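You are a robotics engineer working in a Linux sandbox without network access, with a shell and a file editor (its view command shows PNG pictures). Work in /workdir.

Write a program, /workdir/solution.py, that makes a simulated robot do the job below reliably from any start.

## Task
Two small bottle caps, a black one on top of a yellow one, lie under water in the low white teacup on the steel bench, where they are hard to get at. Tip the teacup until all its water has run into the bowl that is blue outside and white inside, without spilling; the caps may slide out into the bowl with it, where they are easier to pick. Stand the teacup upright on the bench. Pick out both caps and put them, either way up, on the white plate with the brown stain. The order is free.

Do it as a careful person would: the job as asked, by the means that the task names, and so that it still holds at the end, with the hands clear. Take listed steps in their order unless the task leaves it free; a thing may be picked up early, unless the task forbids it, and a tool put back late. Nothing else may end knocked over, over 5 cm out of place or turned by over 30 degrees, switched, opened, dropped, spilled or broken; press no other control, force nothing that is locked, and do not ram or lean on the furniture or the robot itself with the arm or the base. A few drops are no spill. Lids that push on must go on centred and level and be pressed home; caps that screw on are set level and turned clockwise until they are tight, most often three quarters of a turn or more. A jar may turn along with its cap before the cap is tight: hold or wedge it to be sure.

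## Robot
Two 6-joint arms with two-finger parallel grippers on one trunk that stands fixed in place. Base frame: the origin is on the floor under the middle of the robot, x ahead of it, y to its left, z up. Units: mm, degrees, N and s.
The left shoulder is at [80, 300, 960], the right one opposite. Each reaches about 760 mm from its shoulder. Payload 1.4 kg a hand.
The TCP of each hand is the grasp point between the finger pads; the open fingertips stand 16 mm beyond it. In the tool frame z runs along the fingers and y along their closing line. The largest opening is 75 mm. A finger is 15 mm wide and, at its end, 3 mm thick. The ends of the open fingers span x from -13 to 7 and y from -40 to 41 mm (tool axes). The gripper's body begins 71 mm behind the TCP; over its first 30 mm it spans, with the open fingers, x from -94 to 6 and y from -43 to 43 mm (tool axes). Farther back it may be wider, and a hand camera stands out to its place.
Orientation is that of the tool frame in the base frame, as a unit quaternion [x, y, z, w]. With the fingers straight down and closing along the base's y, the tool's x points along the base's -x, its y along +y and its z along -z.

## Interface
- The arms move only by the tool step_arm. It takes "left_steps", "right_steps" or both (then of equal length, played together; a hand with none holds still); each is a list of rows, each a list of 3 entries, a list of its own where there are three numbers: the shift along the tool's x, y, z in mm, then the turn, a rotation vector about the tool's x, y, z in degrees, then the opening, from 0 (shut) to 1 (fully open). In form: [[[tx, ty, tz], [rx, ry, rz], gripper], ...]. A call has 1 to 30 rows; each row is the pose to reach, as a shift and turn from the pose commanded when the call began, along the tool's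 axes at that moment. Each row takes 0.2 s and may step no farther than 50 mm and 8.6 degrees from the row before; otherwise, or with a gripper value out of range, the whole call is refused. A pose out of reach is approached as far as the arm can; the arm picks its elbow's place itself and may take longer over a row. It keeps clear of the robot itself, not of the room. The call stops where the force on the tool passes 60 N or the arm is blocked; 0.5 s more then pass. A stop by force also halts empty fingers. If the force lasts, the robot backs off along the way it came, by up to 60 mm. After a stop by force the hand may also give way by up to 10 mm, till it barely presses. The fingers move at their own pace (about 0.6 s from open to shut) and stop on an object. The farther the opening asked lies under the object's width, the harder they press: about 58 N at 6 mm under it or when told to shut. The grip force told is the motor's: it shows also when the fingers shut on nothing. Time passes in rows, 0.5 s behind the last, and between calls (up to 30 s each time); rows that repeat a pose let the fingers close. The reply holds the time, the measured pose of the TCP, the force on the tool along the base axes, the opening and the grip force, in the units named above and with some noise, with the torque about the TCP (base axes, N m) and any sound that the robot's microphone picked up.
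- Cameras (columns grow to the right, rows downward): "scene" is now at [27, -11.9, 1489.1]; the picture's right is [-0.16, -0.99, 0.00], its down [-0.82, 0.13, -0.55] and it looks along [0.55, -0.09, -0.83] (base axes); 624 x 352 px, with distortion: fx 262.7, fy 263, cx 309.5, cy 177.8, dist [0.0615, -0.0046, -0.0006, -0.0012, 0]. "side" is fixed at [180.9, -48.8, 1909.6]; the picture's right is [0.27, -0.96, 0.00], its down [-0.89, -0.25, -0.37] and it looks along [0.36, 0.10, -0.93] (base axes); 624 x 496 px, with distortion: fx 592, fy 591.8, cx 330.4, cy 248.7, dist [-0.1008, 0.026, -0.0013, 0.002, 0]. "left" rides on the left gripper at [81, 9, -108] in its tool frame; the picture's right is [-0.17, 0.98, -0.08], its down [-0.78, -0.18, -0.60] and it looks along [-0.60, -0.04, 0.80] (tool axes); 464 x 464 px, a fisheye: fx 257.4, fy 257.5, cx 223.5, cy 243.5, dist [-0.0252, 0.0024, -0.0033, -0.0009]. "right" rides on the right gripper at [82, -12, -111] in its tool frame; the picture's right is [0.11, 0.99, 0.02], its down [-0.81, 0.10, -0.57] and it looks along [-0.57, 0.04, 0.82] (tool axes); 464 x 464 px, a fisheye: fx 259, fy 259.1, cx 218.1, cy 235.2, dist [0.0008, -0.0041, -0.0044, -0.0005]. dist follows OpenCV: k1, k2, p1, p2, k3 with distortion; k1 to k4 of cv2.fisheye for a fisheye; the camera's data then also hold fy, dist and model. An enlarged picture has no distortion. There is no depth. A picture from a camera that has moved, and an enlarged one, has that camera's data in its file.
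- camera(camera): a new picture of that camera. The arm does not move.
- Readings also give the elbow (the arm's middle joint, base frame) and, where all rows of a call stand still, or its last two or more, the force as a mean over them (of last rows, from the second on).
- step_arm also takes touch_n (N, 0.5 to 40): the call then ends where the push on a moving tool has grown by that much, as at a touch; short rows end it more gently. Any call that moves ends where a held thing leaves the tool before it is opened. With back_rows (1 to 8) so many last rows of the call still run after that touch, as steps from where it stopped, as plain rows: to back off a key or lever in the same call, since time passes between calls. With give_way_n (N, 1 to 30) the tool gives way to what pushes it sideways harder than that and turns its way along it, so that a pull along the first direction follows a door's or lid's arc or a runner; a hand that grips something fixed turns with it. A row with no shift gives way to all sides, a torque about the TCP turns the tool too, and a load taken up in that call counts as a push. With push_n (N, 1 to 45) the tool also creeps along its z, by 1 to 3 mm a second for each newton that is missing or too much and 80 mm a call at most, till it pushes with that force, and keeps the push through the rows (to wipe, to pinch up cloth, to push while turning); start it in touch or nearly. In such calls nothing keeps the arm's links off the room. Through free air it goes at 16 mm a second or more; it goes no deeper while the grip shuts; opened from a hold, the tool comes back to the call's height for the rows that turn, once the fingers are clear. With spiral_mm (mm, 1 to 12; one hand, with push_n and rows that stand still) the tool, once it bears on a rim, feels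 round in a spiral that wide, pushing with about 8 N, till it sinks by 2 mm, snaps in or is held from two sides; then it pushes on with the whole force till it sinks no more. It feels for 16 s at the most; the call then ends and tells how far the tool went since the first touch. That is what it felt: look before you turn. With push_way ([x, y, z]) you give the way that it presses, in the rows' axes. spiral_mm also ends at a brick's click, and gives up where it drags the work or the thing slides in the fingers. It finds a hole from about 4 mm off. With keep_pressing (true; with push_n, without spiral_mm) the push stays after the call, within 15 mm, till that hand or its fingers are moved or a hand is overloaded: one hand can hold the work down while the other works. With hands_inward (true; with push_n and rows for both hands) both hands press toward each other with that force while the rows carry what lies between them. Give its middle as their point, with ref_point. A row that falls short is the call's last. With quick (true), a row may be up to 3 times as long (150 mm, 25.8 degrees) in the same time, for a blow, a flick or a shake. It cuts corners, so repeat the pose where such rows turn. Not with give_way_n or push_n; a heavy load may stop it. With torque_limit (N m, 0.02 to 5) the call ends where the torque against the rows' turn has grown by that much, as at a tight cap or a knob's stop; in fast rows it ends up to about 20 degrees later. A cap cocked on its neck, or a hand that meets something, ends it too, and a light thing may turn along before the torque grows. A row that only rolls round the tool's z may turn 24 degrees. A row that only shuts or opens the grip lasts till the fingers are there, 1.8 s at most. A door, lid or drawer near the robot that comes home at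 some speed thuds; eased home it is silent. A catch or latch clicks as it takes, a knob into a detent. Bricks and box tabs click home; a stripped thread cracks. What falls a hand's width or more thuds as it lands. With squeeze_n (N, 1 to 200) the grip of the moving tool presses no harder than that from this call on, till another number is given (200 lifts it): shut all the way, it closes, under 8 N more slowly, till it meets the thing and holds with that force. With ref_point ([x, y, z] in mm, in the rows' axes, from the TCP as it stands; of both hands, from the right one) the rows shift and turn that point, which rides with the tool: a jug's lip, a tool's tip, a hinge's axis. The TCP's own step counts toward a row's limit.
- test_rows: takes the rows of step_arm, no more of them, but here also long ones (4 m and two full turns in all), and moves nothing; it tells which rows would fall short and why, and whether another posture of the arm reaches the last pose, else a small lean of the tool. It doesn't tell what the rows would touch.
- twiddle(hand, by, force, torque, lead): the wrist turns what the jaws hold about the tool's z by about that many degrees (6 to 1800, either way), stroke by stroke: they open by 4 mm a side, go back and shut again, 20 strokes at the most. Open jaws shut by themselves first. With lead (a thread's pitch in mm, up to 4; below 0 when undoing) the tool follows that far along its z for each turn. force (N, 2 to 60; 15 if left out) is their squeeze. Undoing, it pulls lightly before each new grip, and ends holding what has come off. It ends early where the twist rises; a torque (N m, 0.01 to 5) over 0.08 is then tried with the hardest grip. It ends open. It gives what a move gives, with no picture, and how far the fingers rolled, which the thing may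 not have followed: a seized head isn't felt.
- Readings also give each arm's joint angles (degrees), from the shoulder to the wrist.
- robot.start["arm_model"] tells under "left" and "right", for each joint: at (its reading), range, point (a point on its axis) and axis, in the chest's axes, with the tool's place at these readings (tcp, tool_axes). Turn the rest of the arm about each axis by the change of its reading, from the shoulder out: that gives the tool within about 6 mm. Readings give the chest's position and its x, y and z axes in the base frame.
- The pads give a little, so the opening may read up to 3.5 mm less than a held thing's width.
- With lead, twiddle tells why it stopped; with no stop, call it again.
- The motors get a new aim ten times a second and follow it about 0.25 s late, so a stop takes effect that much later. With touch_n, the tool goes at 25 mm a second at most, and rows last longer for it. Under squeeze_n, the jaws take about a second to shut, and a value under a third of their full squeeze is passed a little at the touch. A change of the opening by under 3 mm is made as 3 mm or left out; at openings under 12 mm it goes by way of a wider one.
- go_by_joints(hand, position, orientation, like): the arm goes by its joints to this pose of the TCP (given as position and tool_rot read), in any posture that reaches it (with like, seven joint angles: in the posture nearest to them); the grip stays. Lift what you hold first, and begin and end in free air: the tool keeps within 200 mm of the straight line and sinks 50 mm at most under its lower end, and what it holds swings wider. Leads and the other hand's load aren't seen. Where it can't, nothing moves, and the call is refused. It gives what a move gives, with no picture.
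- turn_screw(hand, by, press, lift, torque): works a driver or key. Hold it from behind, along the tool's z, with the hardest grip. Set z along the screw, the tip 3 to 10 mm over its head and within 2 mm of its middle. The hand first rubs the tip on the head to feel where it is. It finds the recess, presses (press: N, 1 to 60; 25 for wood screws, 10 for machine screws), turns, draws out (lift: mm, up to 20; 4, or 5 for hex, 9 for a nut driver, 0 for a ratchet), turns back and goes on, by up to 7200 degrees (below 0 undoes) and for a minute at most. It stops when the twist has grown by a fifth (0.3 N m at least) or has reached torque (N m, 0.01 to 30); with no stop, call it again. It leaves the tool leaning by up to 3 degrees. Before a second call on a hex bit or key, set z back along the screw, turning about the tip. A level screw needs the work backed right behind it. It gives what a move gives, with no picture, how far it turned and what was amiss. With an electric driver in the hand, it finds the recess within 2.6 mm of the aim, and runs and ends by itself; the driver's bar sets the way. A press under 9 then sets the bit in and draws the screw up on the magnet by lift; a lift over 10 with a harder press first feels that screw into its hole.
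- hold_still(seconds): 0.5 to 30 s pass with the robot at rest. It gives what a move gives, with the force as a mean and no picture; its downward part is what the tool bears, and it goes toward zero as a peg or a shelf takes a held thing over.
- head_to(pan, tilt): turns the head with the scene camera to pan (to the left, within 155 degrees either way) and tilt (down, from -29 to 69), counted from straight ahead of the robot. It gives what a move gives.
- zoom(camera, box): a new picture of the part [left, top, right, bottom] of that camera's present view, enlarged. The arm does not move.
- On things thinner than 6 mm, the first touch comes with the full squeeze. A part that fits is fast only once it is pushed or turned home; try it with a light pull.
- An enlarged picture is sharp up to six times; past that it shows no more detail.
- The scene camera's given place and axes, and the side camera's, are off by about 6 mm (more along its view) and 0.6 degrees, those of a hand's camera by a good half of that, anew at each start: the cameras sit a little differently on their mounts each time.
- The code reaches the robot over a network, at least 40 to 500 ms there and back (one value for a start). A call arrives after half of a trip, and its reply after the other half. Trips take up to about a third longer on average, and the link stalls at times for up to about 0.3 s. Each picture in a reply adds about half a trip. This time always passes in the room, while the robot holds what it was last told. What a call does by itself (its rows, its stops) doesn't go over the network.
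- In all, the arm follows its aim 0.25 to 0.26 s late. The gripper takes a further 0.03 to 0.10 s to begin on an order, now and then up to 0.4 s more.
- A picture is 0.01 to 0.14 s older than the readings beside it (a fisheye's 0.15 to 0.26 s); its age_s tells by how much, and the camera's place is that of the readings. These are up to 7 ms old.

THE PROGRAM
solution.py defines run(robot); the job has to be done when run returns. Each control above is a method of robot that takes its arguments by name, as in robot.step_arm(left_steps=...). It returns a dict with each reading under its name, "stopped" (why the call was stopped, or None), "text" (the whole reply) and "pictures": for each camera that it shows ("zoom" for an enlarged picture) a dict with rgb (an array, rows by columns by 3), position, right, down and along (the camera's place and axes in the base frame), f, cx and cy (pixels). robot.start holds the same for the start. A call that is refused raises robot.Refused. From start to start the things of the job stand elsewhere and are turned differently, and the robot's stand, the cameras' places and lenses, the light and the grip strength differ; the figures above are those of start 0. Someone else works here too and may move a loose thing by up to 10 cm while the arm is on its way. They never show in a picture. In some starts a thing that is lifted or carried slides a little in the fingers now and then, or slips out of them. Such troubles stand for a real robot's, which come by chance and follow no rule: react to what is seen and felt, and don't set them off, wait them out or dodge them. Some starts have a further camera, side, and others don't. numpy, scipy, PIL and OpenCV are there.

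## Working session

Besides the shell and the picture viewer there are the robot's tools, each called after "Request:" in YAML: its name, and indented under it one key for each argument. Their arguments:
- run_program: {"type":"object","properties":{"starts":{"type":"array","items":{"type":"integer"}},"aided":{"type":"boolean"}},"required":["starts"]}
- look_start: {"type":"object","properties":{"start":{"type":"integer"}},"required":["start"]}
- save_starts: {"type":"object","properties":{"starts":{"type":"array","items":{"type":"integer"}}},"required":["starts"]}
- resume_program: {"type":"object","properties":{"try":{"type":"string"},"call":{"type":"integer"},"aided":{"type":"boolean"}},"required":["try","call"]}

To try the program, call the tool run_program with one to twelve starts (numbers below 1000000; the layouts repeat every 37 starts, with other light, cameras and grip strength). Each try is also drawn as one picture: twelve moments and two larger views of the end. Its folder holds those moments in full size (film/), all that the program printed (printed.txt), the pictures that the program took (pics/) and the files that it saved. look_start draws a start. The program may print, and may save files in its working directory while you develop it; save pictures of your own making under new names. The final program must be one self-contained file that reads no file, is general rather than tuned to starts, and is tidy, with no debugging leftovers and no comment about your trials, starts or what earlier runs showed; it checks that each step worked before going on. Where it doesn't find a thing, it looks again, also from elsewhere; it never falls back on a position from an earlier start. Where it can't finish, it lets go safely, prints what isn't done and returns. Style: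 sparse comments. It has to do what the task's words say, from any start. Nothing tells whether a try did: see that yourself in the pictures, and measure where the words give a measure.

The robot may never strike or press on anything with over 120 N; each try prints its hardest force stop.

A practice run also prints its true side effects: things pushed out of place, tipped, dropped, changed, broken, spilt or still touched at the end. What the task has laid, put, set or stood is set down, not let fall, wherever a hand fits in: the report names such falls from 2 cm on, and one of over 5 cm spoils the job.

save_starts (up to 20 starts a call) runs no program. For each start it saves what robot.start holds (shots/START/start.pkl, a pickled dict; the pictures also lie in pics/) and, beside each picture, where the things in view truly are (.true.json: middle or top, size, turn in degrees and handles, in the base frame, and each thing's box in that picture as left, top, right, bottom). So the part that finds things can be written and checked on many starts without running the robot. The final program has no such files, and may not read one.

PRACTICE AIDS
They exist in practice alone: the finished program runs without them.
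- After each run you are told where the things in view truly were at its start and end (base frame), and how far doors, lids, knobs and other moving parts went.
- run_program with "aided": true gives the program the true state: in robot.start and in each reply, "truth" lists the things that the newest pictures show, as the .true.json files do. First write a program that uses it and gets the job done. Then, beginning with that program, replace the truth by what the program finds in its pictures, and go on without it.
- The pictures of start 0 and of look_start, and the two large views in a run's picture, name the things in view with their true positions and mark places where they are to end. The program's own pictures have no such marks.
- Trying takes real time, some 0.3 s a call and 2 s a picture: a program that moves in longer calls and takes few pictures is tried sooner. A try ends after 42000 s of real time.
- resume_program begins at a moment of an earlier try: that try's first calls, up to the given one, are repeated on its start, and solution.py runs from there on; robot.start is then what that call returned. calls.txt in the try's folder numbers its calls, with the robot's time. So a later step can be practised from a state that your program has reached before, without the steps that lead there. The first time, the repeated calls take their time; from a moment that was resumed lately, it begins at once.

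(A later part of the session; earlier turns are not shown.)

```bash
cd /workdir/dev && wc -l p*.py && cat build.sh
```

```text
  158 p1_geom.py
  273 p2_vis.py
  213 p3_arm.py
  182 p4_job.py
  159 p5_cup.py
  273 p6_caps.py
 1258 total
#!/bin/bash
cd /workdir/dev
if [ "$1" = final ]; then cat p[0-9]_*.py | grep -v '#DBG' > ../solution.py; else cat p[0-9]_*.py dbg.py $1 > ../solution.py; fi
python3 -m py_compile ../solution.py; rm -rf ../__pycache__
```

```bash
cd /workdir/dev && cat p1_geom.py p2_vis.py
```

```text
"""Empty the teacup into the bowl, stand it back on the bench and lay both bottle caps on the plate."""
from collections import namedtuple

import cv2
import numpy as np
from scipy.interpolate import PchipInterpolator
from scipy.optimize import least_squares
from scipy.spatial.transform import Rotation

UP = np.array([0., 0., 1.])


class Trouble(Exception):
    """A step could not be done."""


# ---------------------------------------------------------------- geometry

def unit(v):
    v = np.asarray(v, float)
    return v / np.maximum(np.linalg.norm(v, axis=-1, keepdims=True), 1e-12)


def spin(vector):
    return Rotation.from_rotvec(vector, degrees=True).as_matrix()


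def turn(axis, degrees):
    return spin(unit(axis) * np.asarray(degrees, float)[..., None])


def rotvec(R):
    return Rotation.from_matrix(R).as_rotvec(degrees=True)


def heading(degrees):
    a = np.radians(degrees)
    return np.stack([np.cos(a), np.sin(a), np.zeros_like(a)], -1)


def ring(n):
    return heading(np.arange(n) * 360 / n)


def azimuth(v):
    return np.degrees(np.arctan2(v[1], v[0]))


def apart(a, b):
    return np.abs((a - b + 180) % 360 - 180)


def angle(a, b):
    return np.degrees(np.arccos(np.clip(unit(a) @ unit(b), -1, 1)))


def flat_distance(a, b):
    return np.linalg.norm((a - b)[..., :2], axis=-1)


def align(a, b):
    """The shortest turn that takes direction a to direction b."""
    return turn(np.cross(a, b) + [1e-9, 0, 0], angle(a, b))


def tool(az, lean):
    """Fingers down, leant by `lean` toward the heading `az`, the camera behind them."""
    return turn(UP, az) @ turn([0, 1, 0], -lean) @ np.diag([-1., 1., -1.])


def placed(points, p, R):
    """Points of the tool at each of a row of poses."""
    return p[:, None] + points @ R.transpose(0, 2, 1)


def grid(*axes):
    return np.stack(np.meshgrid(*axes, indexing='ij'), -1).reshape(-1, len(axes)).astype(float)


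FINGER = [(4, 16), (-3, 16), (6, 5), (7, -10), (7, -25), (7, -40), (7, -52),
          (-14, 6), (-27, -6), (-40, -17), (-52, -27), (-72, -36), (-90, -40), (-90, -52)]
TIP, PAD = np.array([4., 0., 16.]), np.array([-1., 0., 10.5])


def finger_points(gap, side):
    return np.array([(x, side * (gap / 2 + k * (3 + 0.37 * (16 - z))), z) for x, z in FINGER for k in (0, 1)])


def body_points(camera):
    plate = grid([-94, -69, -44, -19, 6], [-45, -22, 0, 22, 45], [-55, -80])
    barrel = [ring(8) * r + [-44, 0, z] for r, z in ((31, -105), (31, -130), (42, -166), (42, -200))]
    stalk = np.linspace([-15, 0, -125], camera, 5)
    return np.concatenate([plate, *barrel, stalk, camera + grid([-16, 16], [-14, 14], [-20, 10])])


# ---------------------------------------------------------------- things

class Vessel:
    """A round vessel: outer wall as (height, radius), inner face as (radius, height), and where its rim was last seen."""

    def __init__(self, name, wall, inside, rim, lip):
        self.name, self.rim, self.lip = name, rim, lip
        self.height, self.radius = wall[-1]
        self.wall = PchipInterpolator(*np.array(wall, float).T)
        self.inside = np.array(inside, float).T
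        self.top = self.surveyed = self.view = None
        self.axis = UP

    def set_surveyed(self, view, top, axis, bench):
        self.top = self.surveyed = view.p + (top - view.p) * (bench + self.height - view.p[2]) / (top - view.p)[2]
        self.view, self.axis = view, axis

    def upright(self):
        return self.axis[2] == 1

    def level(self, P):
        """The height of the inner face under each point."""
        return self.top[2] - self.height + np.interp(flat_distance(P, self.top), *self.inside)

    def overlap(self, P, margin):
        """How far each point has to rise to pass `margin` clear of the vessel."""
        r = np.arange(0, self.radius + 0.5, 0.5)
        rho = np.arange(0, self.radius + margin + 2, 0.5)
        d2 = margin ** 2 - (rho[:, None] - r) ** 2
        roof = np.where(d2 >= 0, np.interp(r, *self.inside) + np.sqrt(np.abs(d2)), -999).max(1)
        roof += self.top[2] - self.height + self.radius * np.hypot(*self.axis[:2])
        return np.interp(flat_distance(P, self.top), rho, roof) - P[..., 2]


def teacup():
    return Vessel('teacup', [(0, 24), (4, 24.5), (12, 30.3), (20, 36), (28, 39.5), (36, 41), (46, 42.2), (62, 43)],
                  [(0, 12), (16, 14), (28, 19), (36, 28), (39, 40), (40.4, 62), (43, 62)], 41.7, 1.3)


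def blue_bowl():
    return Vessel('bowl', [(0, 36.5), (6, 37.5), (12, 46), (22, 56.3), (35, 64.8), (50, 70.8), (68, 74.5)],
                  [(0, 9), (32, 10), (42, 15), (52, 23), (61, 35), (68, 50), (72, 68), (74.5, 68)], 72.8, 0.6)


def white_plate():
    return Vessel('plate', [(0, 58), (20, 99.3)], [(0, 6), (58, 6.5), (99.3, 20)], 98.3, 1.0)


HANDLE = np.array([(50, -7), (57, -7), (63, -12), (66, -20), (63, -29), (55, -36)], float)


def cup_points(cup, handle):
    """The teacup's outside, from the middle of its rim."""
    wall = [ring(16) * cup.wall(h) + UP * (h - cup.height) for h in (0, 20, 36, cup.height)]
    loop = [heading(handle + a) * (HANDLE[:, :1] + 3) + UP * HANDLE[:, 1:] for a in (-8, 8)]
    return np.concatenate(wall + loop)


CAP_RADIUS, CAP_HEIGHT = 15.5, 12.5
COLOURS = ('black', 'yellow')
Cap = namedtuple('Cap', 'colour place fullness covered vessel')


# ---------------------------------------------------------------- pictures

class View:
    def __init__(self, picture):
        self.rgb = np.ascontiguousarray(picture['rgb'])
        self.h, self.w = self.rgb.shape[:2]
        self.p = np.array(picture['position'], float)
        self.R = np.array([picture['right'], picture['down'], picture['along']], float).T
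        self.f = np.array([picture['f'], picture.get('fy', picture['f'])], float)
        self.c = np.array([picture['cx'], picture['cy']], float)
        self.k = picture.get('dist')
        self.fisheye = self.k is not None and picture.get('model') == 'fisheye'
        self.soft = cv2.GaussianBlur(self.rgb.astype(np.float32), (0, 0), 0.9)
        self.hidden = np.zeros((self.h, self.w), np.uint8)
        if self.fisheye:
            y, x = np.mgrid[:self.h, :self.w]
            self.hidden[np.hypot(x - self.c[0], y - self.c[1]) > 1.03 * self.f[0]] = 1

    def project(self, P):
        X, k = (np.asarray(P, float) - self.p) @ self.R, self.k
        if self.fisheye:
            r = np.maximum(np.hypot(X[..., 0], X[..., 1]), 1e-9)
            t = np.arctan2(r, X[..., 2])
            t2 = np.minimum(t * t, 2.0)
            u = X[..., :2] * (t * (1 + t2 * (k[0] + t2 * (k[1] + t2 * (k[2] + t2 * k[3])))) / r)[..., None]
        else:
            u = X[..., :2] / np.maximum(X[..., 2:], 1.0)
            if k is not None:
                x, y = u[..., 0], u[..., 1]
                r2 = np.minimum(x * x + y * y, 4.0)
                g = 1 + r2 * (k[0] + r2 * (k[1] + r2 * k[4]))
                u = np.stack([x * g + 2 * k[2] * x * y + k[3] * (r2 + 2 * x * x),
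                              y * g + 2 * k[3] * x * y + k[2] * (r2 + 2 * y * y)], -1)
        return np.clip(u * self.f + self.c, -9000, 9000)

    def scale(self, P):
        """Pixels to a millimetre at P."""
        d = np.asarray(P) - self.p
        return self.f[0] / (np.linalg.norm(d) if self.fisheye else max(d @ self.R[:, 2], 1.0))

    def hide(self, P, grow=0.025):
        """Marks the convex body with corners P as blocking the view."""
        P = (P[:, None] + P[None]).reshape(-1, 3) / 2
        P = P[(P - self.p) @ self.R[:, 2] > 5]
        if len(P) > 2:
            hull = cv2.convexHull(self.project(P).astype(np.int32))
            cv2.fillConvexPoly(self.hidden, hull, 1)
            cv2.polylines(self.hidden, [hull], True, 1, int(2 * grow * self.f[0]) + 1)

    def visible(self, px):
        x, y = px[..., 0], px[..., 1]
        inside = (x > 2) & (y > 2) & (x < self.w - 3) & (y < self.h - 3)
        return inside & (self.hidden[np.clip(y, 0, self.h - 1).astype(int), np.clip(x, 0, self.w - 1).astype(int)] == 0)

    def colours(self, P):
        px = self.project(P).reshape(1, -1, 2)
        return sample(self.soft, px)[0][self.visible(px)[0]]


def sample(image, px):
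    px = px.astype(np.float32)
    return cv2.remap(image, px[..., 0], px[..., 1], cv2.INTER_LINEAR, borderMode=cv2.BORDER_REPLICATE)


def finger_shift(view, p, R, gap):
    """How well the fingers' outline is seen, and how far it lies off its place in the tool's axes."""
    edge = ([(4, 3.3 + 0.17 * d, 16 - d, 0, 1, 0) for d in range(3, 24, 3)]
            + [(-3 - 1.1 * d, 0.05 * d, 16 - d, 0, -1, 0) for d in range(4, 32, 4)]
            + [(4, y, 16, 0.85, 0, 0.5) for y in (1, 1.6, 2.3)])
    edge = np.array(edge) + [0, gap / 2, 0, 0, 0, 0]
    P, N = np.split(np.concatenate([edge, edge * [1, -1, 1, 1, -1, 1]]), 2, 1)
    grey, F, best = np.log(view.soft.mean(2) + 25), align(UP, R.T @ (p - view.p)), np.zeros(3)
    for step in (1, 0.25):
        s = np.arange(-8, 9) * step
        shifts = best + grid(s, s, 2 * s) @ F.T
        outside, inside = (sample(grey, view.project(p + (shifts[:, None] + P + k * N) @ R.T)) for k in (0.6, -0.6))
        fits = np.tanh((outside - inside) / 0.3).mean(1)
        best = shifts[fits.argmax()]
    return fits.max(), best


def outline(vessel, eye):
    """Edge points, their normals and the sign of their contrast (0: either), seen from `eye`, in the rim's frame."""
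    out = ring(72)
    core = out * vessel.rim - UP * vessel.lip
    N = unit(np.cross(np.cross(UP, out), eye - core))
    near = out @ eye > vessel.rim
    if eye[2] < 0.08 * np.linalg.norm(eye):
        upper = near if eye[2] < 0 else ~near
        N = N * np.sign(N[:, 2:])
        parts = [((core + N * vessel.lip)[upper], N[upper], 0)]
    else:
        near &= vessel.name == 'teacup'
        parts = [(core + N * vessel.lip, N, -1 * near), ((core - N * vessel.lip)[near], N[near], 1)]
    if vessel.name != 'plate':
        h = np.linspace(9, vessel.height - 3, 120)
        r, slope, z = vessel.wall(h), vessel.wall(h, 1), h - vessel.height
        c = (r + slope * (eye[2] - z)) / max(np.hypot(*eye[:2]), 1e-6)
        ok = np.flatnonzero(np.cumprod(np.abs(c[::-1]) < 1)[::-1])
        for side in (-1, 1) if len(ok) > 1 else ():
            o = heading(azimuth(eye) + side * np.degrees(np.arccos(c[ok])))
            P = o * r[ok, None] + UP * z[ok, None]
            run = np.r_[0, np.cumsum(np.linalg.norm(np.diff(P, axis=0), axis=1))]
            pick = np.unique(np.searchsorted(run, np.arange(0, run[-1], vessel.rim / 14)))
            parts.append((P[pick], unit(o - UP * slope[ok, None])[pick], 0))
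    return (np.concatenate([p for p, _, _ in parts]), np.concatenate([n for _, n, _ in parts]),
            np.concatenate([np.full(len(p), s) for p, _, s in parts]))


def nearest_edges(view, px, normals, sign, reach):
    """Offset and contrast of the strongest edge along each normal."""
    s = np.arange(-reach - 1, reach + 1.01, 0.5)
    v = np.log(sample(view.soft, px[:, None] + normals[:, None] * s[:, None]) + 25)
    d, s = v[:, 4:] - v[:, :-4], s[2:-2]
    g = np.where(sign[:, None] == 0, np.sqrt((d * d).mean(-1)), np.maximum(d.mean(-1) * sign[:, None], 0))
    k = (g * (1 - 0.5 * (s / reach) ** 2)).argmax(1)
    return s[k], g[np.arange(len(k)), k] * view.visible(px) * (np.abs(s[k]) < reach)


def fit_vessel(view, vessel, top, axis, tilt):
    """Draws the outline onto the picture's edges; gives the share of it that is borne out, the rim's middle and the axis."""
    B, leant, share = align(UP, axis), np.zeros(2), 0.0
    for mm in (5, 3, 2, 1.5, 1.5):
        P, N, sign = outline(vessel, (view.p - top) @ B)
        px, scale = view.project(top + P @ B.T), view.scale(top)
        n = unit(view.project(top + (P + N) @ B.T) - px)
        reach = int(np.clip(round(mm * scale), 2, 40))
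        offset, contrast = nearest_edges(view, px, n, sign, reach)
        weight = np.sqrt(np.clip(contrast / 0.05, 0, 1))

        def misfit(x):
            moved = view.project(top + x[:3] + P @ (B @ spin([x[3], x[4], 0])).T)
            return np.r_[weight * (((moved - px) * n).sum(1) - offset), (leant + x[3:]) / tilt, x[:3] / 100]

        x = least_squares(misfit, np.zeros(5), loss='soft_l1', f_scale=max(0.5, reach / 6), max_nfev=12).x
        top, B, leant = top + x[:3], B @ spin([x[3], x[4], 0]), leant + x[3:]
        good = (contrast > 0.025) & (np.abs(offset) <= max(1.0, 0.7 * scale))
        share = good.sum() / max(view.visible(px).sum(), 0.55 * len(px))
    return share, top, B[:, 2]


def rim_scores(view, radius, tops, blur, axis):
    """How well a circle about each of `tops` follows edges."""
    sigma = float(np.clip(blur * view.scale(tops.mean(0)), 1, 12))
    grey = np.log(cv2.GaussianBlur(view.rgb[..., :2].mean(2, dtype=np.float32), (0, 0), sigma) + 25)
    slope = np.dstack([cv2.Sobel(grey, -1, 1, 0), cv2.Sobel(grey, -1, 0, 1)]) * (sigma / 3.2)
    slope /= np.linalg.norm(slope, axis=2, keepdims=True) + 0.06
    circle, scores = ring(40) @ align(UP, axis).T * radius, []
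    for part in np.array_split(tops, 1 + len(tops) // 8000):
        px = view.project(part[:, None] + circle)
        t = unit(np.roll(px, 1, 1) - np.roll(px, -1, 1))
        g, seen = sample(slope, px), view.visible(px)
        s = np.abs(g[..., 0] * t[..., 1] - g[..., 1] * t[..., 0]) - np.abs((g * t).sum(-1))
        scores.append((s * seen).sum(1) / np.maximum(seen.sum(1), 26))
    return np.concatenate(scores)


def find_near(view, vessel, top, axis, span, tilt):
    """The best fit within `span` of a guess, across the line of sight."""
    F = align(UP, top - view.p)
    steps = np.arange(-span, span + 1, 3.0)
    tops = top + grid(steps, steps, np.linspace(-0.07, 0.07, 5) * np.linalg.norm(top - view.p)) @ F.T
    fits = []
    for lean in (-4, 0, 4) if tilt > 2 else (0,):
        a = turn(np.cross(F[:, 2], axis), lean) @ axis
        fits.append(fit_vessel(view, vessel, tops[rim_scores(view, vessel.rim + vessel.lip, tops, 1.5, a).argmax()], a, tilt))
    return max(fits, key=lambda fit: fit[0])


def peaks(places, scores, count, spacing):
    scores, found = scores.copy(), []
    for _ in range(count):
        k = scores.argmax()
        found.append((scores[k], places[k]))
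        scores[flat_distance(places, places[k]) < spacing] = -9
    return found


def warmth(colours):
    """Red against blue."""
    return np.log((colours[..., 0] + 15) / (colours[..., 2] + 15))


def looks_right(view, vessel, top):
    """Checks the colours that tell the three vessels from other round things."""
    white = view.colours(top + np.concatenate([ring(36) * vessel.rim * k for k in (0.8, 0.88, 0.95)]))
    if len(white) < 20:
        return False
    white = np.percentile(white, 70, axis=0)
    if white.mean() < 0.8 * np.median(view.soft.mean(2)):
        return False
    if vessel.name == 'plate':
        stain = view.colours(top + grid(np.arange(-36, 37, 3), np.arange(-36, 37, 3), [-11]))
        return len(stain) < 400 or np.percentile(warmth(stain), 97) > warmth(white) + 0.15
    toward = heading(azimuth(view.p - top) + np.arange(-60, 61, 5))
    wall = view.colours(top + np.concatenate([toward * vessel.wall(vessel.height - d) - UP * d for d in (2, 8, 14, 20)]))
    if len(wall) < 10:
        return True
    blue = np.percentile(warmth(wall), 30) < warmth(white) - 0.3
    return blue == (vessel.name == 'bowl')


def handle_azimuth(view, cup):
    angles = np.arange(0, 360, 3.0)
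    out = heading(angles)[:, None]
    middle = cup.top + out * HANDLE[:, :1] + UP * HANDLE[:, 1:]
    across = np.cross(UP, out) * 11
    grey = np.log(view.soft.mean(2) + 25)
    mid, left, right = (sample(grey, view.project(middle + k * across)) for k in (0, 1, -1))
    body = cv2.convexHull(view.project(cup.top + cup_points(cup, 0)[:64]).astype(np.float32))
    clear = np.array([[cv2.pointPolygonTest(body, (float(x), float(y)), True) < -3 * view.scale(cup.top) for x, y in row]
                      for row in view.project(middle)])
    ridge = np.maximum(np.minimum(mid - left, mid - right), 0.5 * np.minimum(left - mid, right - mid))
    score = (np.maximum(ridge, 0) * clear).sum(1)
    return angles[(score + np.roll(score, 1) + np.roll(score, -1)).argmax()]


def cap_masks(view, P, vessel):
    """Which of the level grid of points P look black and which yellow, against their surroundings."""
    px = view.project(P)
    seen = view.visible(px)
    if vessel is not None:
        at_rim = P + (view.p - P) * (vessel.top[2] - P[0, 0, 2]) / (view.p[2] - P[0, 0, 2])
        seen &= flat_distance(at_rim, vessel.top) < vessel.rim - 3
    colour, plain = np.log(sample(view.soft, px) + 8), seen
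    for _ in range(3):
        mean = cv2.GaussianBlur(np.dstack([colour * plain[..., None], plain]).astype(np.float32), (0, 0), 20)
        r, g, b = np.moveaxis(colour - mean[..., :3] / np.maximum(mean[..., 3:], 1e-6), -1, 0)
        plain = seen & (g > -0.25) & (g - b < 0.2)
    return {'black': seen & (np.maximum(r, b) < -0.48) & (np.abs(r - b) < 0.35),
            'yellow': seen & (g - b > 0.45) & (r - g < 0.35 * (g - b))}


def solid(mask):
    """The mask with its holes filled and its thin parts gone."""
    mask = cv2.morphologyEx(mask.astype(np.uint8), cv2.MORPH_CLOSE, np.ones((3, 3)))
    cv2.drawContours(mask, cv2.findContours(mask, cv2.RETR_EXTERNAL, cv2.CHAIN_APPROX_SIMPLE)[0], -1, 1, -1)
    return cv2.morphologyEx(mask, cv2.MORPH_OPEN, cv2.getStructuringElement(cv2.MORPH_ELLIPSE, (5, 5)))


def find_caps(view, middle, span, vessel=None):
    """The caps within `span` of a point and at its height, in a vessel or on the bench; the most complete first."""
    steps = np.arange(-span, span + 1)
    P = middle + grid(steps, steps, [0]).reshape(len(steps), -1, 3)
    masks, caps = cap_masks(view, P, vessel), []
    blobs = {colour: solid(mask) for colour, mask in masks.items()}
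    count, groups = cv2.connectedComponents(cv2.dilate(blobs['black'] | blobs['yellow'], np.ones((3, 3))))
    for colour, other in (COLOURS, COLOURS[::-1]):
        cells = np.argwhere(blobs[colour])
        for group in range(1, count):
            blob = cells[groups[tuple(cells.T)] == group].astype(np.int32)
            if len(blob) < 130:
                continue
            (i, j), radius = cv2.minEnclosingCircle(blob)
            place = middle + [i - span, j - span, 0]
            stretch = CAP_HEIGHT * flat_distance(place, view.p) / (view.p[2] - place[2])
            if 11 < radius < CAP_RADIUS + stretch / 2 + 5:
                hull = cv2.fillConvexPoly(np.zeros(groups.shape, np.uint8), cv2.convexHull(blob), 1).T > 0
                fullness = len(blob) / (CAP_RADIUS * (np.pi * CAP_RADIUS + 1.5 * stretch))
                caps.append(Cap(colour, place, fullness, masks[other][hull].mean(), vessel))
    return sorted(caps, key=lambda cap: -cap.fullness)


def water_tint(view, cup):
    """The strength of the blue-green line that water draws on the teacup's far wall."""
    away = heading(azimuth(cup.top - view.p) + np.arange(-60, 61, 5))
    tints = []
    for height in np.arange(14, cup.height - 1):
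        wall = view.colours(cup.top + away * np.interp(height, *cup.inside[::-1]) + UP * (height - cup.height))
        tints.append(-np.median(warmth(wall)) if len(wall) else np.nan)
    return np.nanmax(tints) - np.nanmax(tints[-8:])
```

```bash
cd /workdir/dev && cat p3_arm.py p4_job.py
```

```text
# ---------------------------------------------------------------- arms

class Kinematics:
    """Forward and closed-form inverse kinematics from the robot's arm model."""

    def __init__(self, model, chest):
        used = [j for j, axis in enumerate(model['axis']) if any(axis)]
        self.at, self.range, self.axes = (np.array(model[k], float)[used] for k in ('at', 'range', 'axis'))
        self.points = P = np.array(model['point'], float)[used] + chest
        self.tcp = np.array(model['tcp']) + chest
        self.R = spin(rotvec(np.array(model['tool_axes'], float).T))
        A = self.axes
        wrist = P[5] + A[5] * ((P[4] - P[5]) @ A[5])
        self.wrist = self.R.T @ (wrist - self.tcp)
        self.hub = np.array([P[0, 0], P[0, 1], P[1, 2]])
        self.lengths = np.linalg.norm(np.diff([self.hub, P[1], P[2], P[3], wrist], axis=0), axis=1)
        self.sign = np.sign([A[0, 2], 1, 1, 1, A[4] @ np.cross(wrist - P[3], A[1]), A[5] @ self.R[:, 2]])
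        self.zero = np.zeros(6)
        self.zero = self.at - self.joints(self.tcp, self.R)

    def joints(self, p, R):
        l0, l1, l2, l3 = self.lengths
        w = p + R @ self.wrist - self.hub
        a1 = np.arctan2(w[..., 1], w[..., 0])
        out = heading(np.degrees(a1))
        x, y, z = np.moveaxis(np.einsum('...i,...ij->...j', np.cross(UP, out), R), -1, 0)
        pitch = np.arctan2(-R[..., 2, 2], (R[..., :, 2] * out).sum(-1))
        r = (w * out).sum(-1) - l0 - l3 * np.cos(pitch)
        h = -w[..., 2] - l3 * np.sin(pitch)
        c = (r * r + h * h - l1 * l1 - l2 * l2) / (2 * l1 * l2)
        a3 = np.arccos(np.clip(c, -1, 1)) - np.maximum(c - 1, 0)
        a2 = np.arctan2(h, r) - np.arctan2(l2 * np.sin(a3), l1 + l2 * np.cos(a3))
        q = np.stack([a1, a2, a3, pitch - a2 - a3, np.arcsin(np.clip(z, -1, 1)), np.arctan2(x, y)], -1)
        return self.zero + self.sign * np.degrees(q)

    def pose(self, q):
        p, R = self.tcp, self.R
        for j in range(5, -1, -1):
            M = turn(self.axes[j], q[..., j] - self.at[j])
            p, R = self.points[j] + (M @ (p - self.points[j])[..., None])[..., 0], M @ R
        return p, R


def spaced(poses, speed, spin_rate):
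    """Rows along a chain of poses, easing in and out, at no more than these mm and degrees a row."""
    P = np.array([p for p, _ in poses])
    turns = np.array([rotvec(b @ a.T) for (_, a), (_, b) in zip(poses, poses[1:])])
    cost = np.maximum(np.linalg.norm(np.diff(P, axis=0), axis=1) / speed, np.linalg.norm(turns, axis=1) / spin_rate)
    run = np.r_[0, np.cumsum(cost + 1e-6)]
    n = int(np.ceil(run[-1])) + 2
    pace = np.minimum(np.minimum(np.arange(1, n + 1), np.arange(n, 0, -1)), 3)
    rows = []
    for s in np.interp(np.cumsum(pace) / pace.sum() * run[-1], run, np.arange(len(run))):
        i = min(int(s), len(turns) - 1)
        rows.append((P[i] + (P[i + 1] - P[i]) * (s - i), spin(turns[i] * (s - i)) @ poses[i][1]))
    return rows


# Degrees by which each joint usually trails its command, falling and rising.
LAG = np.array([[-0.25, -0.65, -0.55, -0.35, -0.25, -0.22], [0.15, 0.65, 0.4, 0.3, 0.2, 0.22]])


class Arm:
    """An arm whose poses are corrected for the joints' offsets and whose commands run ahead of their friction."""

    def __init__(self, robot, side):
        self.robot, self.side = robot, side
        self.kin = Kinematics(robot.start['arm_model'][side], np.array(robot.start['chest position'], float))
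        self.offsets, self.origin, self.sightings = np.zeros(6), np.zeros(3), []
        self.mount, self.mount_fit = np.zeros(3), 0.45
        self.lag = LAG.copy()
        self.load = None
        self.read(robot.start)
        self.sent = self.reading
        self.opening = float(np.clip(self.gap, 0, 75))
        self.camera = self.R.T @ (robot.start['pictures'][side]['position'] - self.p)
        self.view(robot.start['pictures'][side])

    def read(self, reply):
        self.reading = (np.array(reply[self.side + '_position'], float), Rotation.from_quat(reply[self.side + '_tool_rot']).as_matrix())
        self.q = self.kin.joints(*self.reading)
        self.p, self.R = self.pose(self.q)
        self.gap = reply[self.side + '_finger_gap']

    def pose(self, q):
        p, R = self.kin.pose(q + self.offsets)
        return p + self.origin, R

    def joints(self, p, R):
        return self.kin.joints(p - self.origin, R) - self.offsets

    def margin(self, p, R):
        """Degrees left to the nearest joint end; a nearly straight elbow or wrist counts as an end."""
        q, (low, high) = self.joints(p, R), self.kin.range.T
        return np.minimum(q - low - [0, 0, 24, 0, 9, 0], high - q - [0, 0, 0, 0, 9, 0]).min(-1)

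    def azimuth(self, p):
        return azimuth(p - self.kin.hub)

    def shape(self, gap):
        return np.concatenate([finger_points(gap, -1), finger_points(gap, 1), body_points(self.camera)])

    def has_crept(self, picture):
        p, R = self.reading
        return np.linalg.norm(p + R @ self.camera - picture['position']) > 0.9

    def view(self, picture):
        """A picture of this hand's camera, set at its corrected place, with the gripper masked."""
        view, (p, R) = View(picture), self.reading
        view.p, view.R = self.p + self.R @ R.T @ (view.p - p), self.R @ R.T @ view.R
        if view.fisheye and self.gap > 60 and self.mount_fit < 0.8:
            fit, shift = finger_shift(view, self.p, self.R, self.gap)
            dbg('mount', self.side, float(fit), shift)  #DBG
            if fit > self.mount_fit:
                self.mount, self.mount_fit = -shift, fit
        view.p = view.p + self.R @ self.mount
        for part in (finger_points(self.gap, -1), finger_points(self.gap, 1), grid([-96, 9], [-52, 52], [-60, -82]),
                     grid([-74, -14], [-28, 28], [-82, -150])):
            view.hide(self.p + part @ self.R.T)
        return view

    def calibrate(self, top, axis, surveyed):
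        """Fits the joints' offsets so that all vessels seen so far stand upright at their surveyed places; gives `top` corrected."""
        self.sightings.append((self.q, self.R.T @ (top - self.p), self.R.T @ axis, surveyed))
        q, tops, axes, places = map(np.array, zip(*self.sightings))
        slant = np.clip(2 * np.linalg.norm(np.cross(unit(tops - self.camera), axes), axis=1, keepdims=True), 0.3, 1)

        def misfit(x):
            p, R = self.kin.pose(q + x[:6])
            off = p + x[6:] + (R @ tops[..., None])[..., 0] - places
            tilt = np.degrees((R @ axes[..., None])[:, :2, 0]) * slant
            return np.r_[off.ravel() / 3.5, tilt.ravel() / 1.2, x / [1.2, 1.2, 1.2, 2, 2.5, 2.5, 8, 8, 8]]

        x = least_squares(misfit, np.r_[self.offsets, self.origin], loss='soft_l1', f_scale=1.5).x
        self.offsets, self.origin = x[:6], x[6:]
        self.p, self.R = self.pose(self.q)
        dbg('     cal', x, 'res', self.p + self.R @ tops[-1] - surveyed, np.degrees(self.R @ axes[-1])[:2])  #DBG
        return self.p + self.R @ tops[-1]

    def sag(self, q):
        """What each joint needs in addition to bear the teacup, whose middle is at `load` in the tool's axes."""
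        if self.load is None:
            return 0
        p, R = self.kin.pose(q + np.eye(7, 6))
        z = (p + R @ self.load)[:, 2]
        return (z[:6] - z[6]) * [0, 0.075, 0.085, 0.55, 0.65, 0.65]

    def play(self, commands, **options):
        """Sends commanded poses as one call; false if the arm was stopped or fell short."""
        p0, R0 = self.sent
        rows = [[(R0.T @ (p - p0)).tolist(), rotvec(R0.T @ R).tolist(), self.opening / 75] for p, R in commands]
        reply = self.robot.step_arm(**{self.side + '_steps': rows}, **options)
        self.read(reply)
        self.last = reply  #DBG
        whole = not reply['stopped'] and 'out of reach' not in reply['text']
        self.sent = commands[-1] if whole else self.reading
        return whole

    def follow(self, poses, speed=30, spin_rate=6, touching=False):
        """Moves through the poses; unless they end in touch with something, learns how far each joint lags."""
        rows = spaced([(self.p, self.R)] + list(poses), speed, spin_rate)
        lead, goal, each = self.kin.joints(*self.sent) - self.q - self.sag(self.q), self.q, np.arange(6)
        rising, moved, commands = np.zeros(6, int), np.zeros(6, bool), []
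        for row in rows + rows[-1:]:
            q = self.joints(*row)
            going = np.abs(q - goal) > 0.08
            rising, goal, moved = np.where(going, q > goal, rising), np.where(going, q, goal), moved | going
            lead = lead + moved * np.clip(self.lag[rising, each] - lead, -0.6, 0.6)
            commands.append(self.kin.pose(q + lead + self.sag(q)))
        whole = all(self.play(commands[i:i + 30]) for i in range(0, len(commands), 30))
        if whole and not touching:
            self.lag[rising, each] += 0.6 * moved * (q - self.q)
            self.lag = np.clip(self.lag, LAG - 0.5, LAG + 0.5)
        dbg_move(self, *rows[-1])  #DBG
        dbg_joints(self, rising, moved, touching)  #DBG
        return whole

    def move(self, p, R, speed=12, touching=False):
        return self.follow([(p, R)], speed, 4, touching)

    def lower(self, p, R, above, touching=False, slack=8):
        """Comes down on a pose with a halt at the offset `above`; false if the hand doesn't get within `slack` of it."""
        for _ in range(2):
            if not self.move(p + above, R, 9) or not self.move(p, R, 5, touching):
                break
            if (self.p - p)[2] < slack:
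                if flat_distance(self.p, p) > 3 or not -5 < (self.p - p)[2] < 3:
                    self.move(p, R, 3, touching)
                return np.linalg.norm(self.p - p) < slack + 1
        return False

    def raised(self, p, R, z):
        """The pose lifted to height z, leant outward as far as the wrist needs."""
        out = heading(self.azimuth(p))
        back, lean = grid([0, 15, 30, 55, 90], [0, 4, 8, 12, 16, 20, 25, -8, -16]).T
        p, R = np.r_[p[:2], max(p[2], z)] - out * back[:, None], turn(np.cross(out, UP), lean) @ R
        k = np.minimum(self.margin(p, R), 3).argmax()
        return p[k], R[k]

    def arc(self, start, end):
        """Poses on the way that the joints take when they all turn evenly."""
        a, b = self.joints(*start), self.joints(*end)
        return list(zip(*self.pose(np.linspace(a, b, 3 + int(np.abs(a - b).max() / 4))[1:-1]))) + [end]

    def wait(self, rows, **options):
        return self.play([self.sent] * rows, **options)

    def grip(self, opening, rows=4, squeeze=200):
        self.opening = float(min(opening, 75))
        self.wait(rows, squeeze_n=squeeze)
        dbg_move(self, self.p, self.R)  #DBG


# ---------------------------------------------------------------- the job

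class Job:
    def __init__(self, robot):
        self.robot = robot
        self.arms = Arm(robot, 'right'), Arm(robot, 'left')
        self.cup, self.bowl, self.plate = self.vessels = teacup(), blue_bowl(), white_plate()
        self.bench = self.handle = self.first_view = None
        self.grasp = self.held = self.firm_gap = self.cap_source = None
        self.undone = ['the teacup is not emptied'] + ['the %s cap is not on the plate' % colour for colour in COLOURS]

    # ------------------------------------------------------------ looking

    def picture(self, camera, box=None):
        arm = self.arm
        for again in (True, True, False):
            if box is None:
                picture = self.robot.camera(camera=camera)['pictures'][camera]
            else:
                picture = self.robot.zoom(camera=camera, box=[int(v) for v in box])['pictures']['zoom']
            if camera == 'scene':
                return View(picture)
            if not again or not arm.has_crept(picture):
                break
            arm.wait(1)
        view = arm.view(picture)
        if self.held is not None:
            view.hide(arm.p + self.held_points() @ arm.R.T)
        return view

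    def zoom(self, camera, whole, middle, radius):
        """An enlarged picture of a ball, cut from the view `whole`."""
        px = whole.project(middle + ring(12) @ align(UP, middle - whole.p).T * radius)
        low = np.clip(px.min(0), 0, [whole.w - 24, whole.h - 24])
        return self.picture(camera, [*low, *np.clip(px.max(0), low + 22, [whole.w - 1, whole.h - 1])])

    def head_views(self):
        """Whole and enlarged pictures of the bench, with the head turned one way after another."""
        for pan, tilt in ((-8, 52), (-28, 50), (14, 50), (-8, 42)):
            self.robot.head_to(pan=pan, tilt=tilt)
            whole = self.picture('scene')
            yield whole, self.picture('scene', np.outer([0.19, 0.81], [whole.w, whole.h]).ravel())

    def survey(self, vessels):
        """Finds vessels with the head camera."""
        for whole, wide in self.head_views():
            self.first_view = self.first_view or wide
            vessels = [v for v in vessels if not (self.spot(v, whole, wide) or v is self.cup and self.spot_leaning(whole, wide))]
            if not vessels:
                return
        raise Trouble('the %s is not to be seen' % vessels[0].name)

    def survey_all(self):
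        for arm in self.arms:
            self.park(arm)
        self.survey([self.plate, self.bowl, self.cup])

    def spot(self, vessel, whole, wide):
        found = []
        for level in self.arm.kin.hub[2] - np.arange(50, 180, 20) if self.bench is None else [self.bench]:
            tops = grid(np.arange(270, 840, 4), np.arange(-580, 440, 4), [level + vessel.height])
            found += peaks(tops, rim_scores(wide, vessel.radius, tops, 2, UP), 4, 30)
        found = [top for score, top in sorted(found, key=lambda f: -f[0]) if score > 0.3 and looks_right(wide, vessel, top)]
        for top in found[:3]:
            view = self.zoom('scene', whole, top - UP * vessel.height / 3, vessel.radius + 40)
            share, top, _ = find_near(view, vessel, top, UP, 9, 0.6)
            dbg_fit('spot', view, vessel, share, top, UP)  #DBG
            bench = top[2] - vessel.height if self.bench is None else self.bench
            if share > 0.58 and abs(top[2] - vessel.height - bench) < 22 and looks_right(view, vessel, top):
                self.bench = bench
                vessel.set_surveyed(view, top, UP, bench)
                if vessel is self.cup:
                    self.handle = handle_azimuth(view, vessel)
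                return True
        return False

    def spot_leaning(self, whole, wide):
        """Looks near its last place for a teacup that has slipped and come to rest on its handle."""
        cup, steps = self.cup, np.arange(-90, 91, 3)
        if cup.top is None:
            return False
        tops = np.r_[cup.top[:2], self.bench + cup.height] + grid(steps, steps, [0])
        axes = turn(heading(self.handle + np.arange(30, 151, 5)), 38) @ UP
        guesses = [peaks(tops, rim_scores(wide, cup.radius, tops, 2, axis), 1, 0)[0] + (axis,) for axis in axes]
        view = self.zoom('scene', whole, max(guesses, key=lambda guess: guess[0])[1] - UP * 20, cup.radius + 50)
        share, top, axis = max((fit_vessel(view, cup, top, axis, 8) for _, top, axis in guesses), key=lambda fit: fit[0])
        dbg_fit('lean', view, cup, share, top, axis)  #DBG
        if share > 0.6:
            cup.set_surveyed(view, top, axis, self.bench)
            self.handle = azimuth(axis)
        return share > 0.6

    def sight(self, vessel):
        """Measures a vessel with the hand's camera, which shares the errors of the arm's readings."""
        arm, whole = self.arm, self.picture(self.arm.side)
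        slack = 33 if len(arm.sightings) < 2 else 18
        around = vessel.top + grid(np.arange(-120, 121, 4), np.arange(-120, 121, 4), [0])
        for _, guess in [(1, vessel.top)] + peaks(around, rim_scores(whole, vessel.radius, around, 3, vessel.axis), 2, 25):
            view = self.zoom(arm.side, whole, guess - vessel.axis * 20, vessel.radius + 35) if vessel is self.cup else whole
            share, top, axis = find_near(view, vessel, guess, vessel.axis, slack, 4)
            dbg_fit('sight', view, vessel, share, top, axis)  #DBG
            if share > 0.7 and angle(axis, vessel.axis) < 0.4 * slack and abs(top[2] - vessel.top[2]) < 0.8 * slack:
                if flat_distance(top, vessel.surveyed) > slack:
                    vessel.surveyed = np.r_[top[:2], self.bench + vessel.height]
                p, R = arm.p, arm.R
                vessel.top, vessel.view = arm.calibrate(top, axis, vessel.surveyed) if vessel.upright() else top, view
                view.p, view.R = arm.p + arm.R @ R.T @ (view.p - p), arm.R @ R.T @ view.R
                return True
        return False

    def approach(self, vessel, go, search=None):
        """Calls `go` until the hand's camera finds the vessel where that move took it to be."""
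        for _ in range(4):
            planned = vessel.top
            arrived = go()
            if not self.sight(vessel):
                (search or self.survey_all)()
            elif arrived and flat_distance(vessel.top, planned) < 22:
                return
        raise Trouble('the hand does not get to the %s' % vessel.name)

    def look_down(self, place):
        """Brings the hand's camera as nearly over a place as the arm allows."""
        arm = self.arm
        az = arm.azimuth(place)
        back, high, lean, roll = grid(np.arange(0, 301, 20), np.arange(205, 326, 20), np.arange(0, 71, 7), [0, -75, 75, -105, 105]).T
        R = tool(az, lean) @ turn(UP, roll)
        eye = np.c_[place[:2] - heading(az)[:2] * back[:, None], self.bench + high]
        p, sight_line = eye - R @ arm.camera, unit(place - eye)
        slant = np.degrees(np.arccos(-sight_line[:, 2]))
        aside = np.degrees(np.arccos(np.minimum((sight_line * (R @ unit([-0.2, 0, 1]))).sum(1), 1)))
        cost = 0.5 * slant + 2 * np.maximum(slant - 32, 0) + 0.08 * high + 2 * np.maximum(aside - 12, 0) + 0.2 * np.abs(roll)
        cost[(arm.margin(p, R) < 4) | (p[:, 2] < self.bench + 125)] = np.inf
        return self.travel(p[cost.argmin()], R[cost.argmin()])

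    def look_into(self, vessel):
        self.approach(vessel, lambda: self.look_down(vessel.top))

    def caps_in(self, vessel, view, least=0.0):
        caps = find_caps(view, np.r_[vessel.top[:2], vessel.level(vessel.top) + 9], int(vessel.radius), vessel)
        caps = [cap for cap in caps if cap.fullness > least and flat_distance(cap.place, vessel.top) < 0.8 * vessel.radius]
        dbg_caps(self, vessel.name, view, caps)  #DBG
        return list({cap.colour: cap for cap in caps[::-1]}.values())

    # ------------------------------------------------------------ moving about

    def overlap(self, P, margin, but=None):
        """How far a set of points has to rise to be clear of the bench and the vessels."""
        need = self.bench + margin - P[..., 2]
        for vessel in self.vessels:
            if vessel is not but and not (vessel is self.cup and self.held is not None):
                need = np.maximum(need, vessel.overlap(P, margin))
        return need.max(-1)

    def travel(self, p, R, speed=30):
        """Goes to a pose, high enough to clear the vessels wherever they stand by now."""
        arm = self.arm
        shape = arm.shape(max(arm.gap, arm.opening))
        for z in self.bench + np.arange(100, 230, 10):
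            a, b = arm.raised(arm.p, arm.R, z), arm.raised(p, R, z)
            way = [a] + arm.arc(a, b)
            swept = np.concatenate([q + shape @ Q.T for q, Q in way])
            if swept[:, 2].min() > self.bench + self.bowl.height + 25 and self.overlap(swept, 22) <= 0:
                break
        return arm.follow(way + [(p, R)], speed)

    def park(self, arm):
        az = 52 * np.sign(arm.kin.hub[1])
        pose = (arm.kin.hub + heading(az) * 280 + UP * 80, tool(az, 15))
        for _ in range(2):
            if np.linalg.norm(arm.p - pose[0]) > 40:
                high = arm.raised(arm.p, arm.R, arm.kin.hub[2] + 55)
                arm.follow([high] + arm.arc(high, pose))

    def use(self, arm):
        if arm is not self.arm:
            self.park(self.arm)
            self.arm = arm
        if not arm.sightings:
            self.look_into(self.plate)
```

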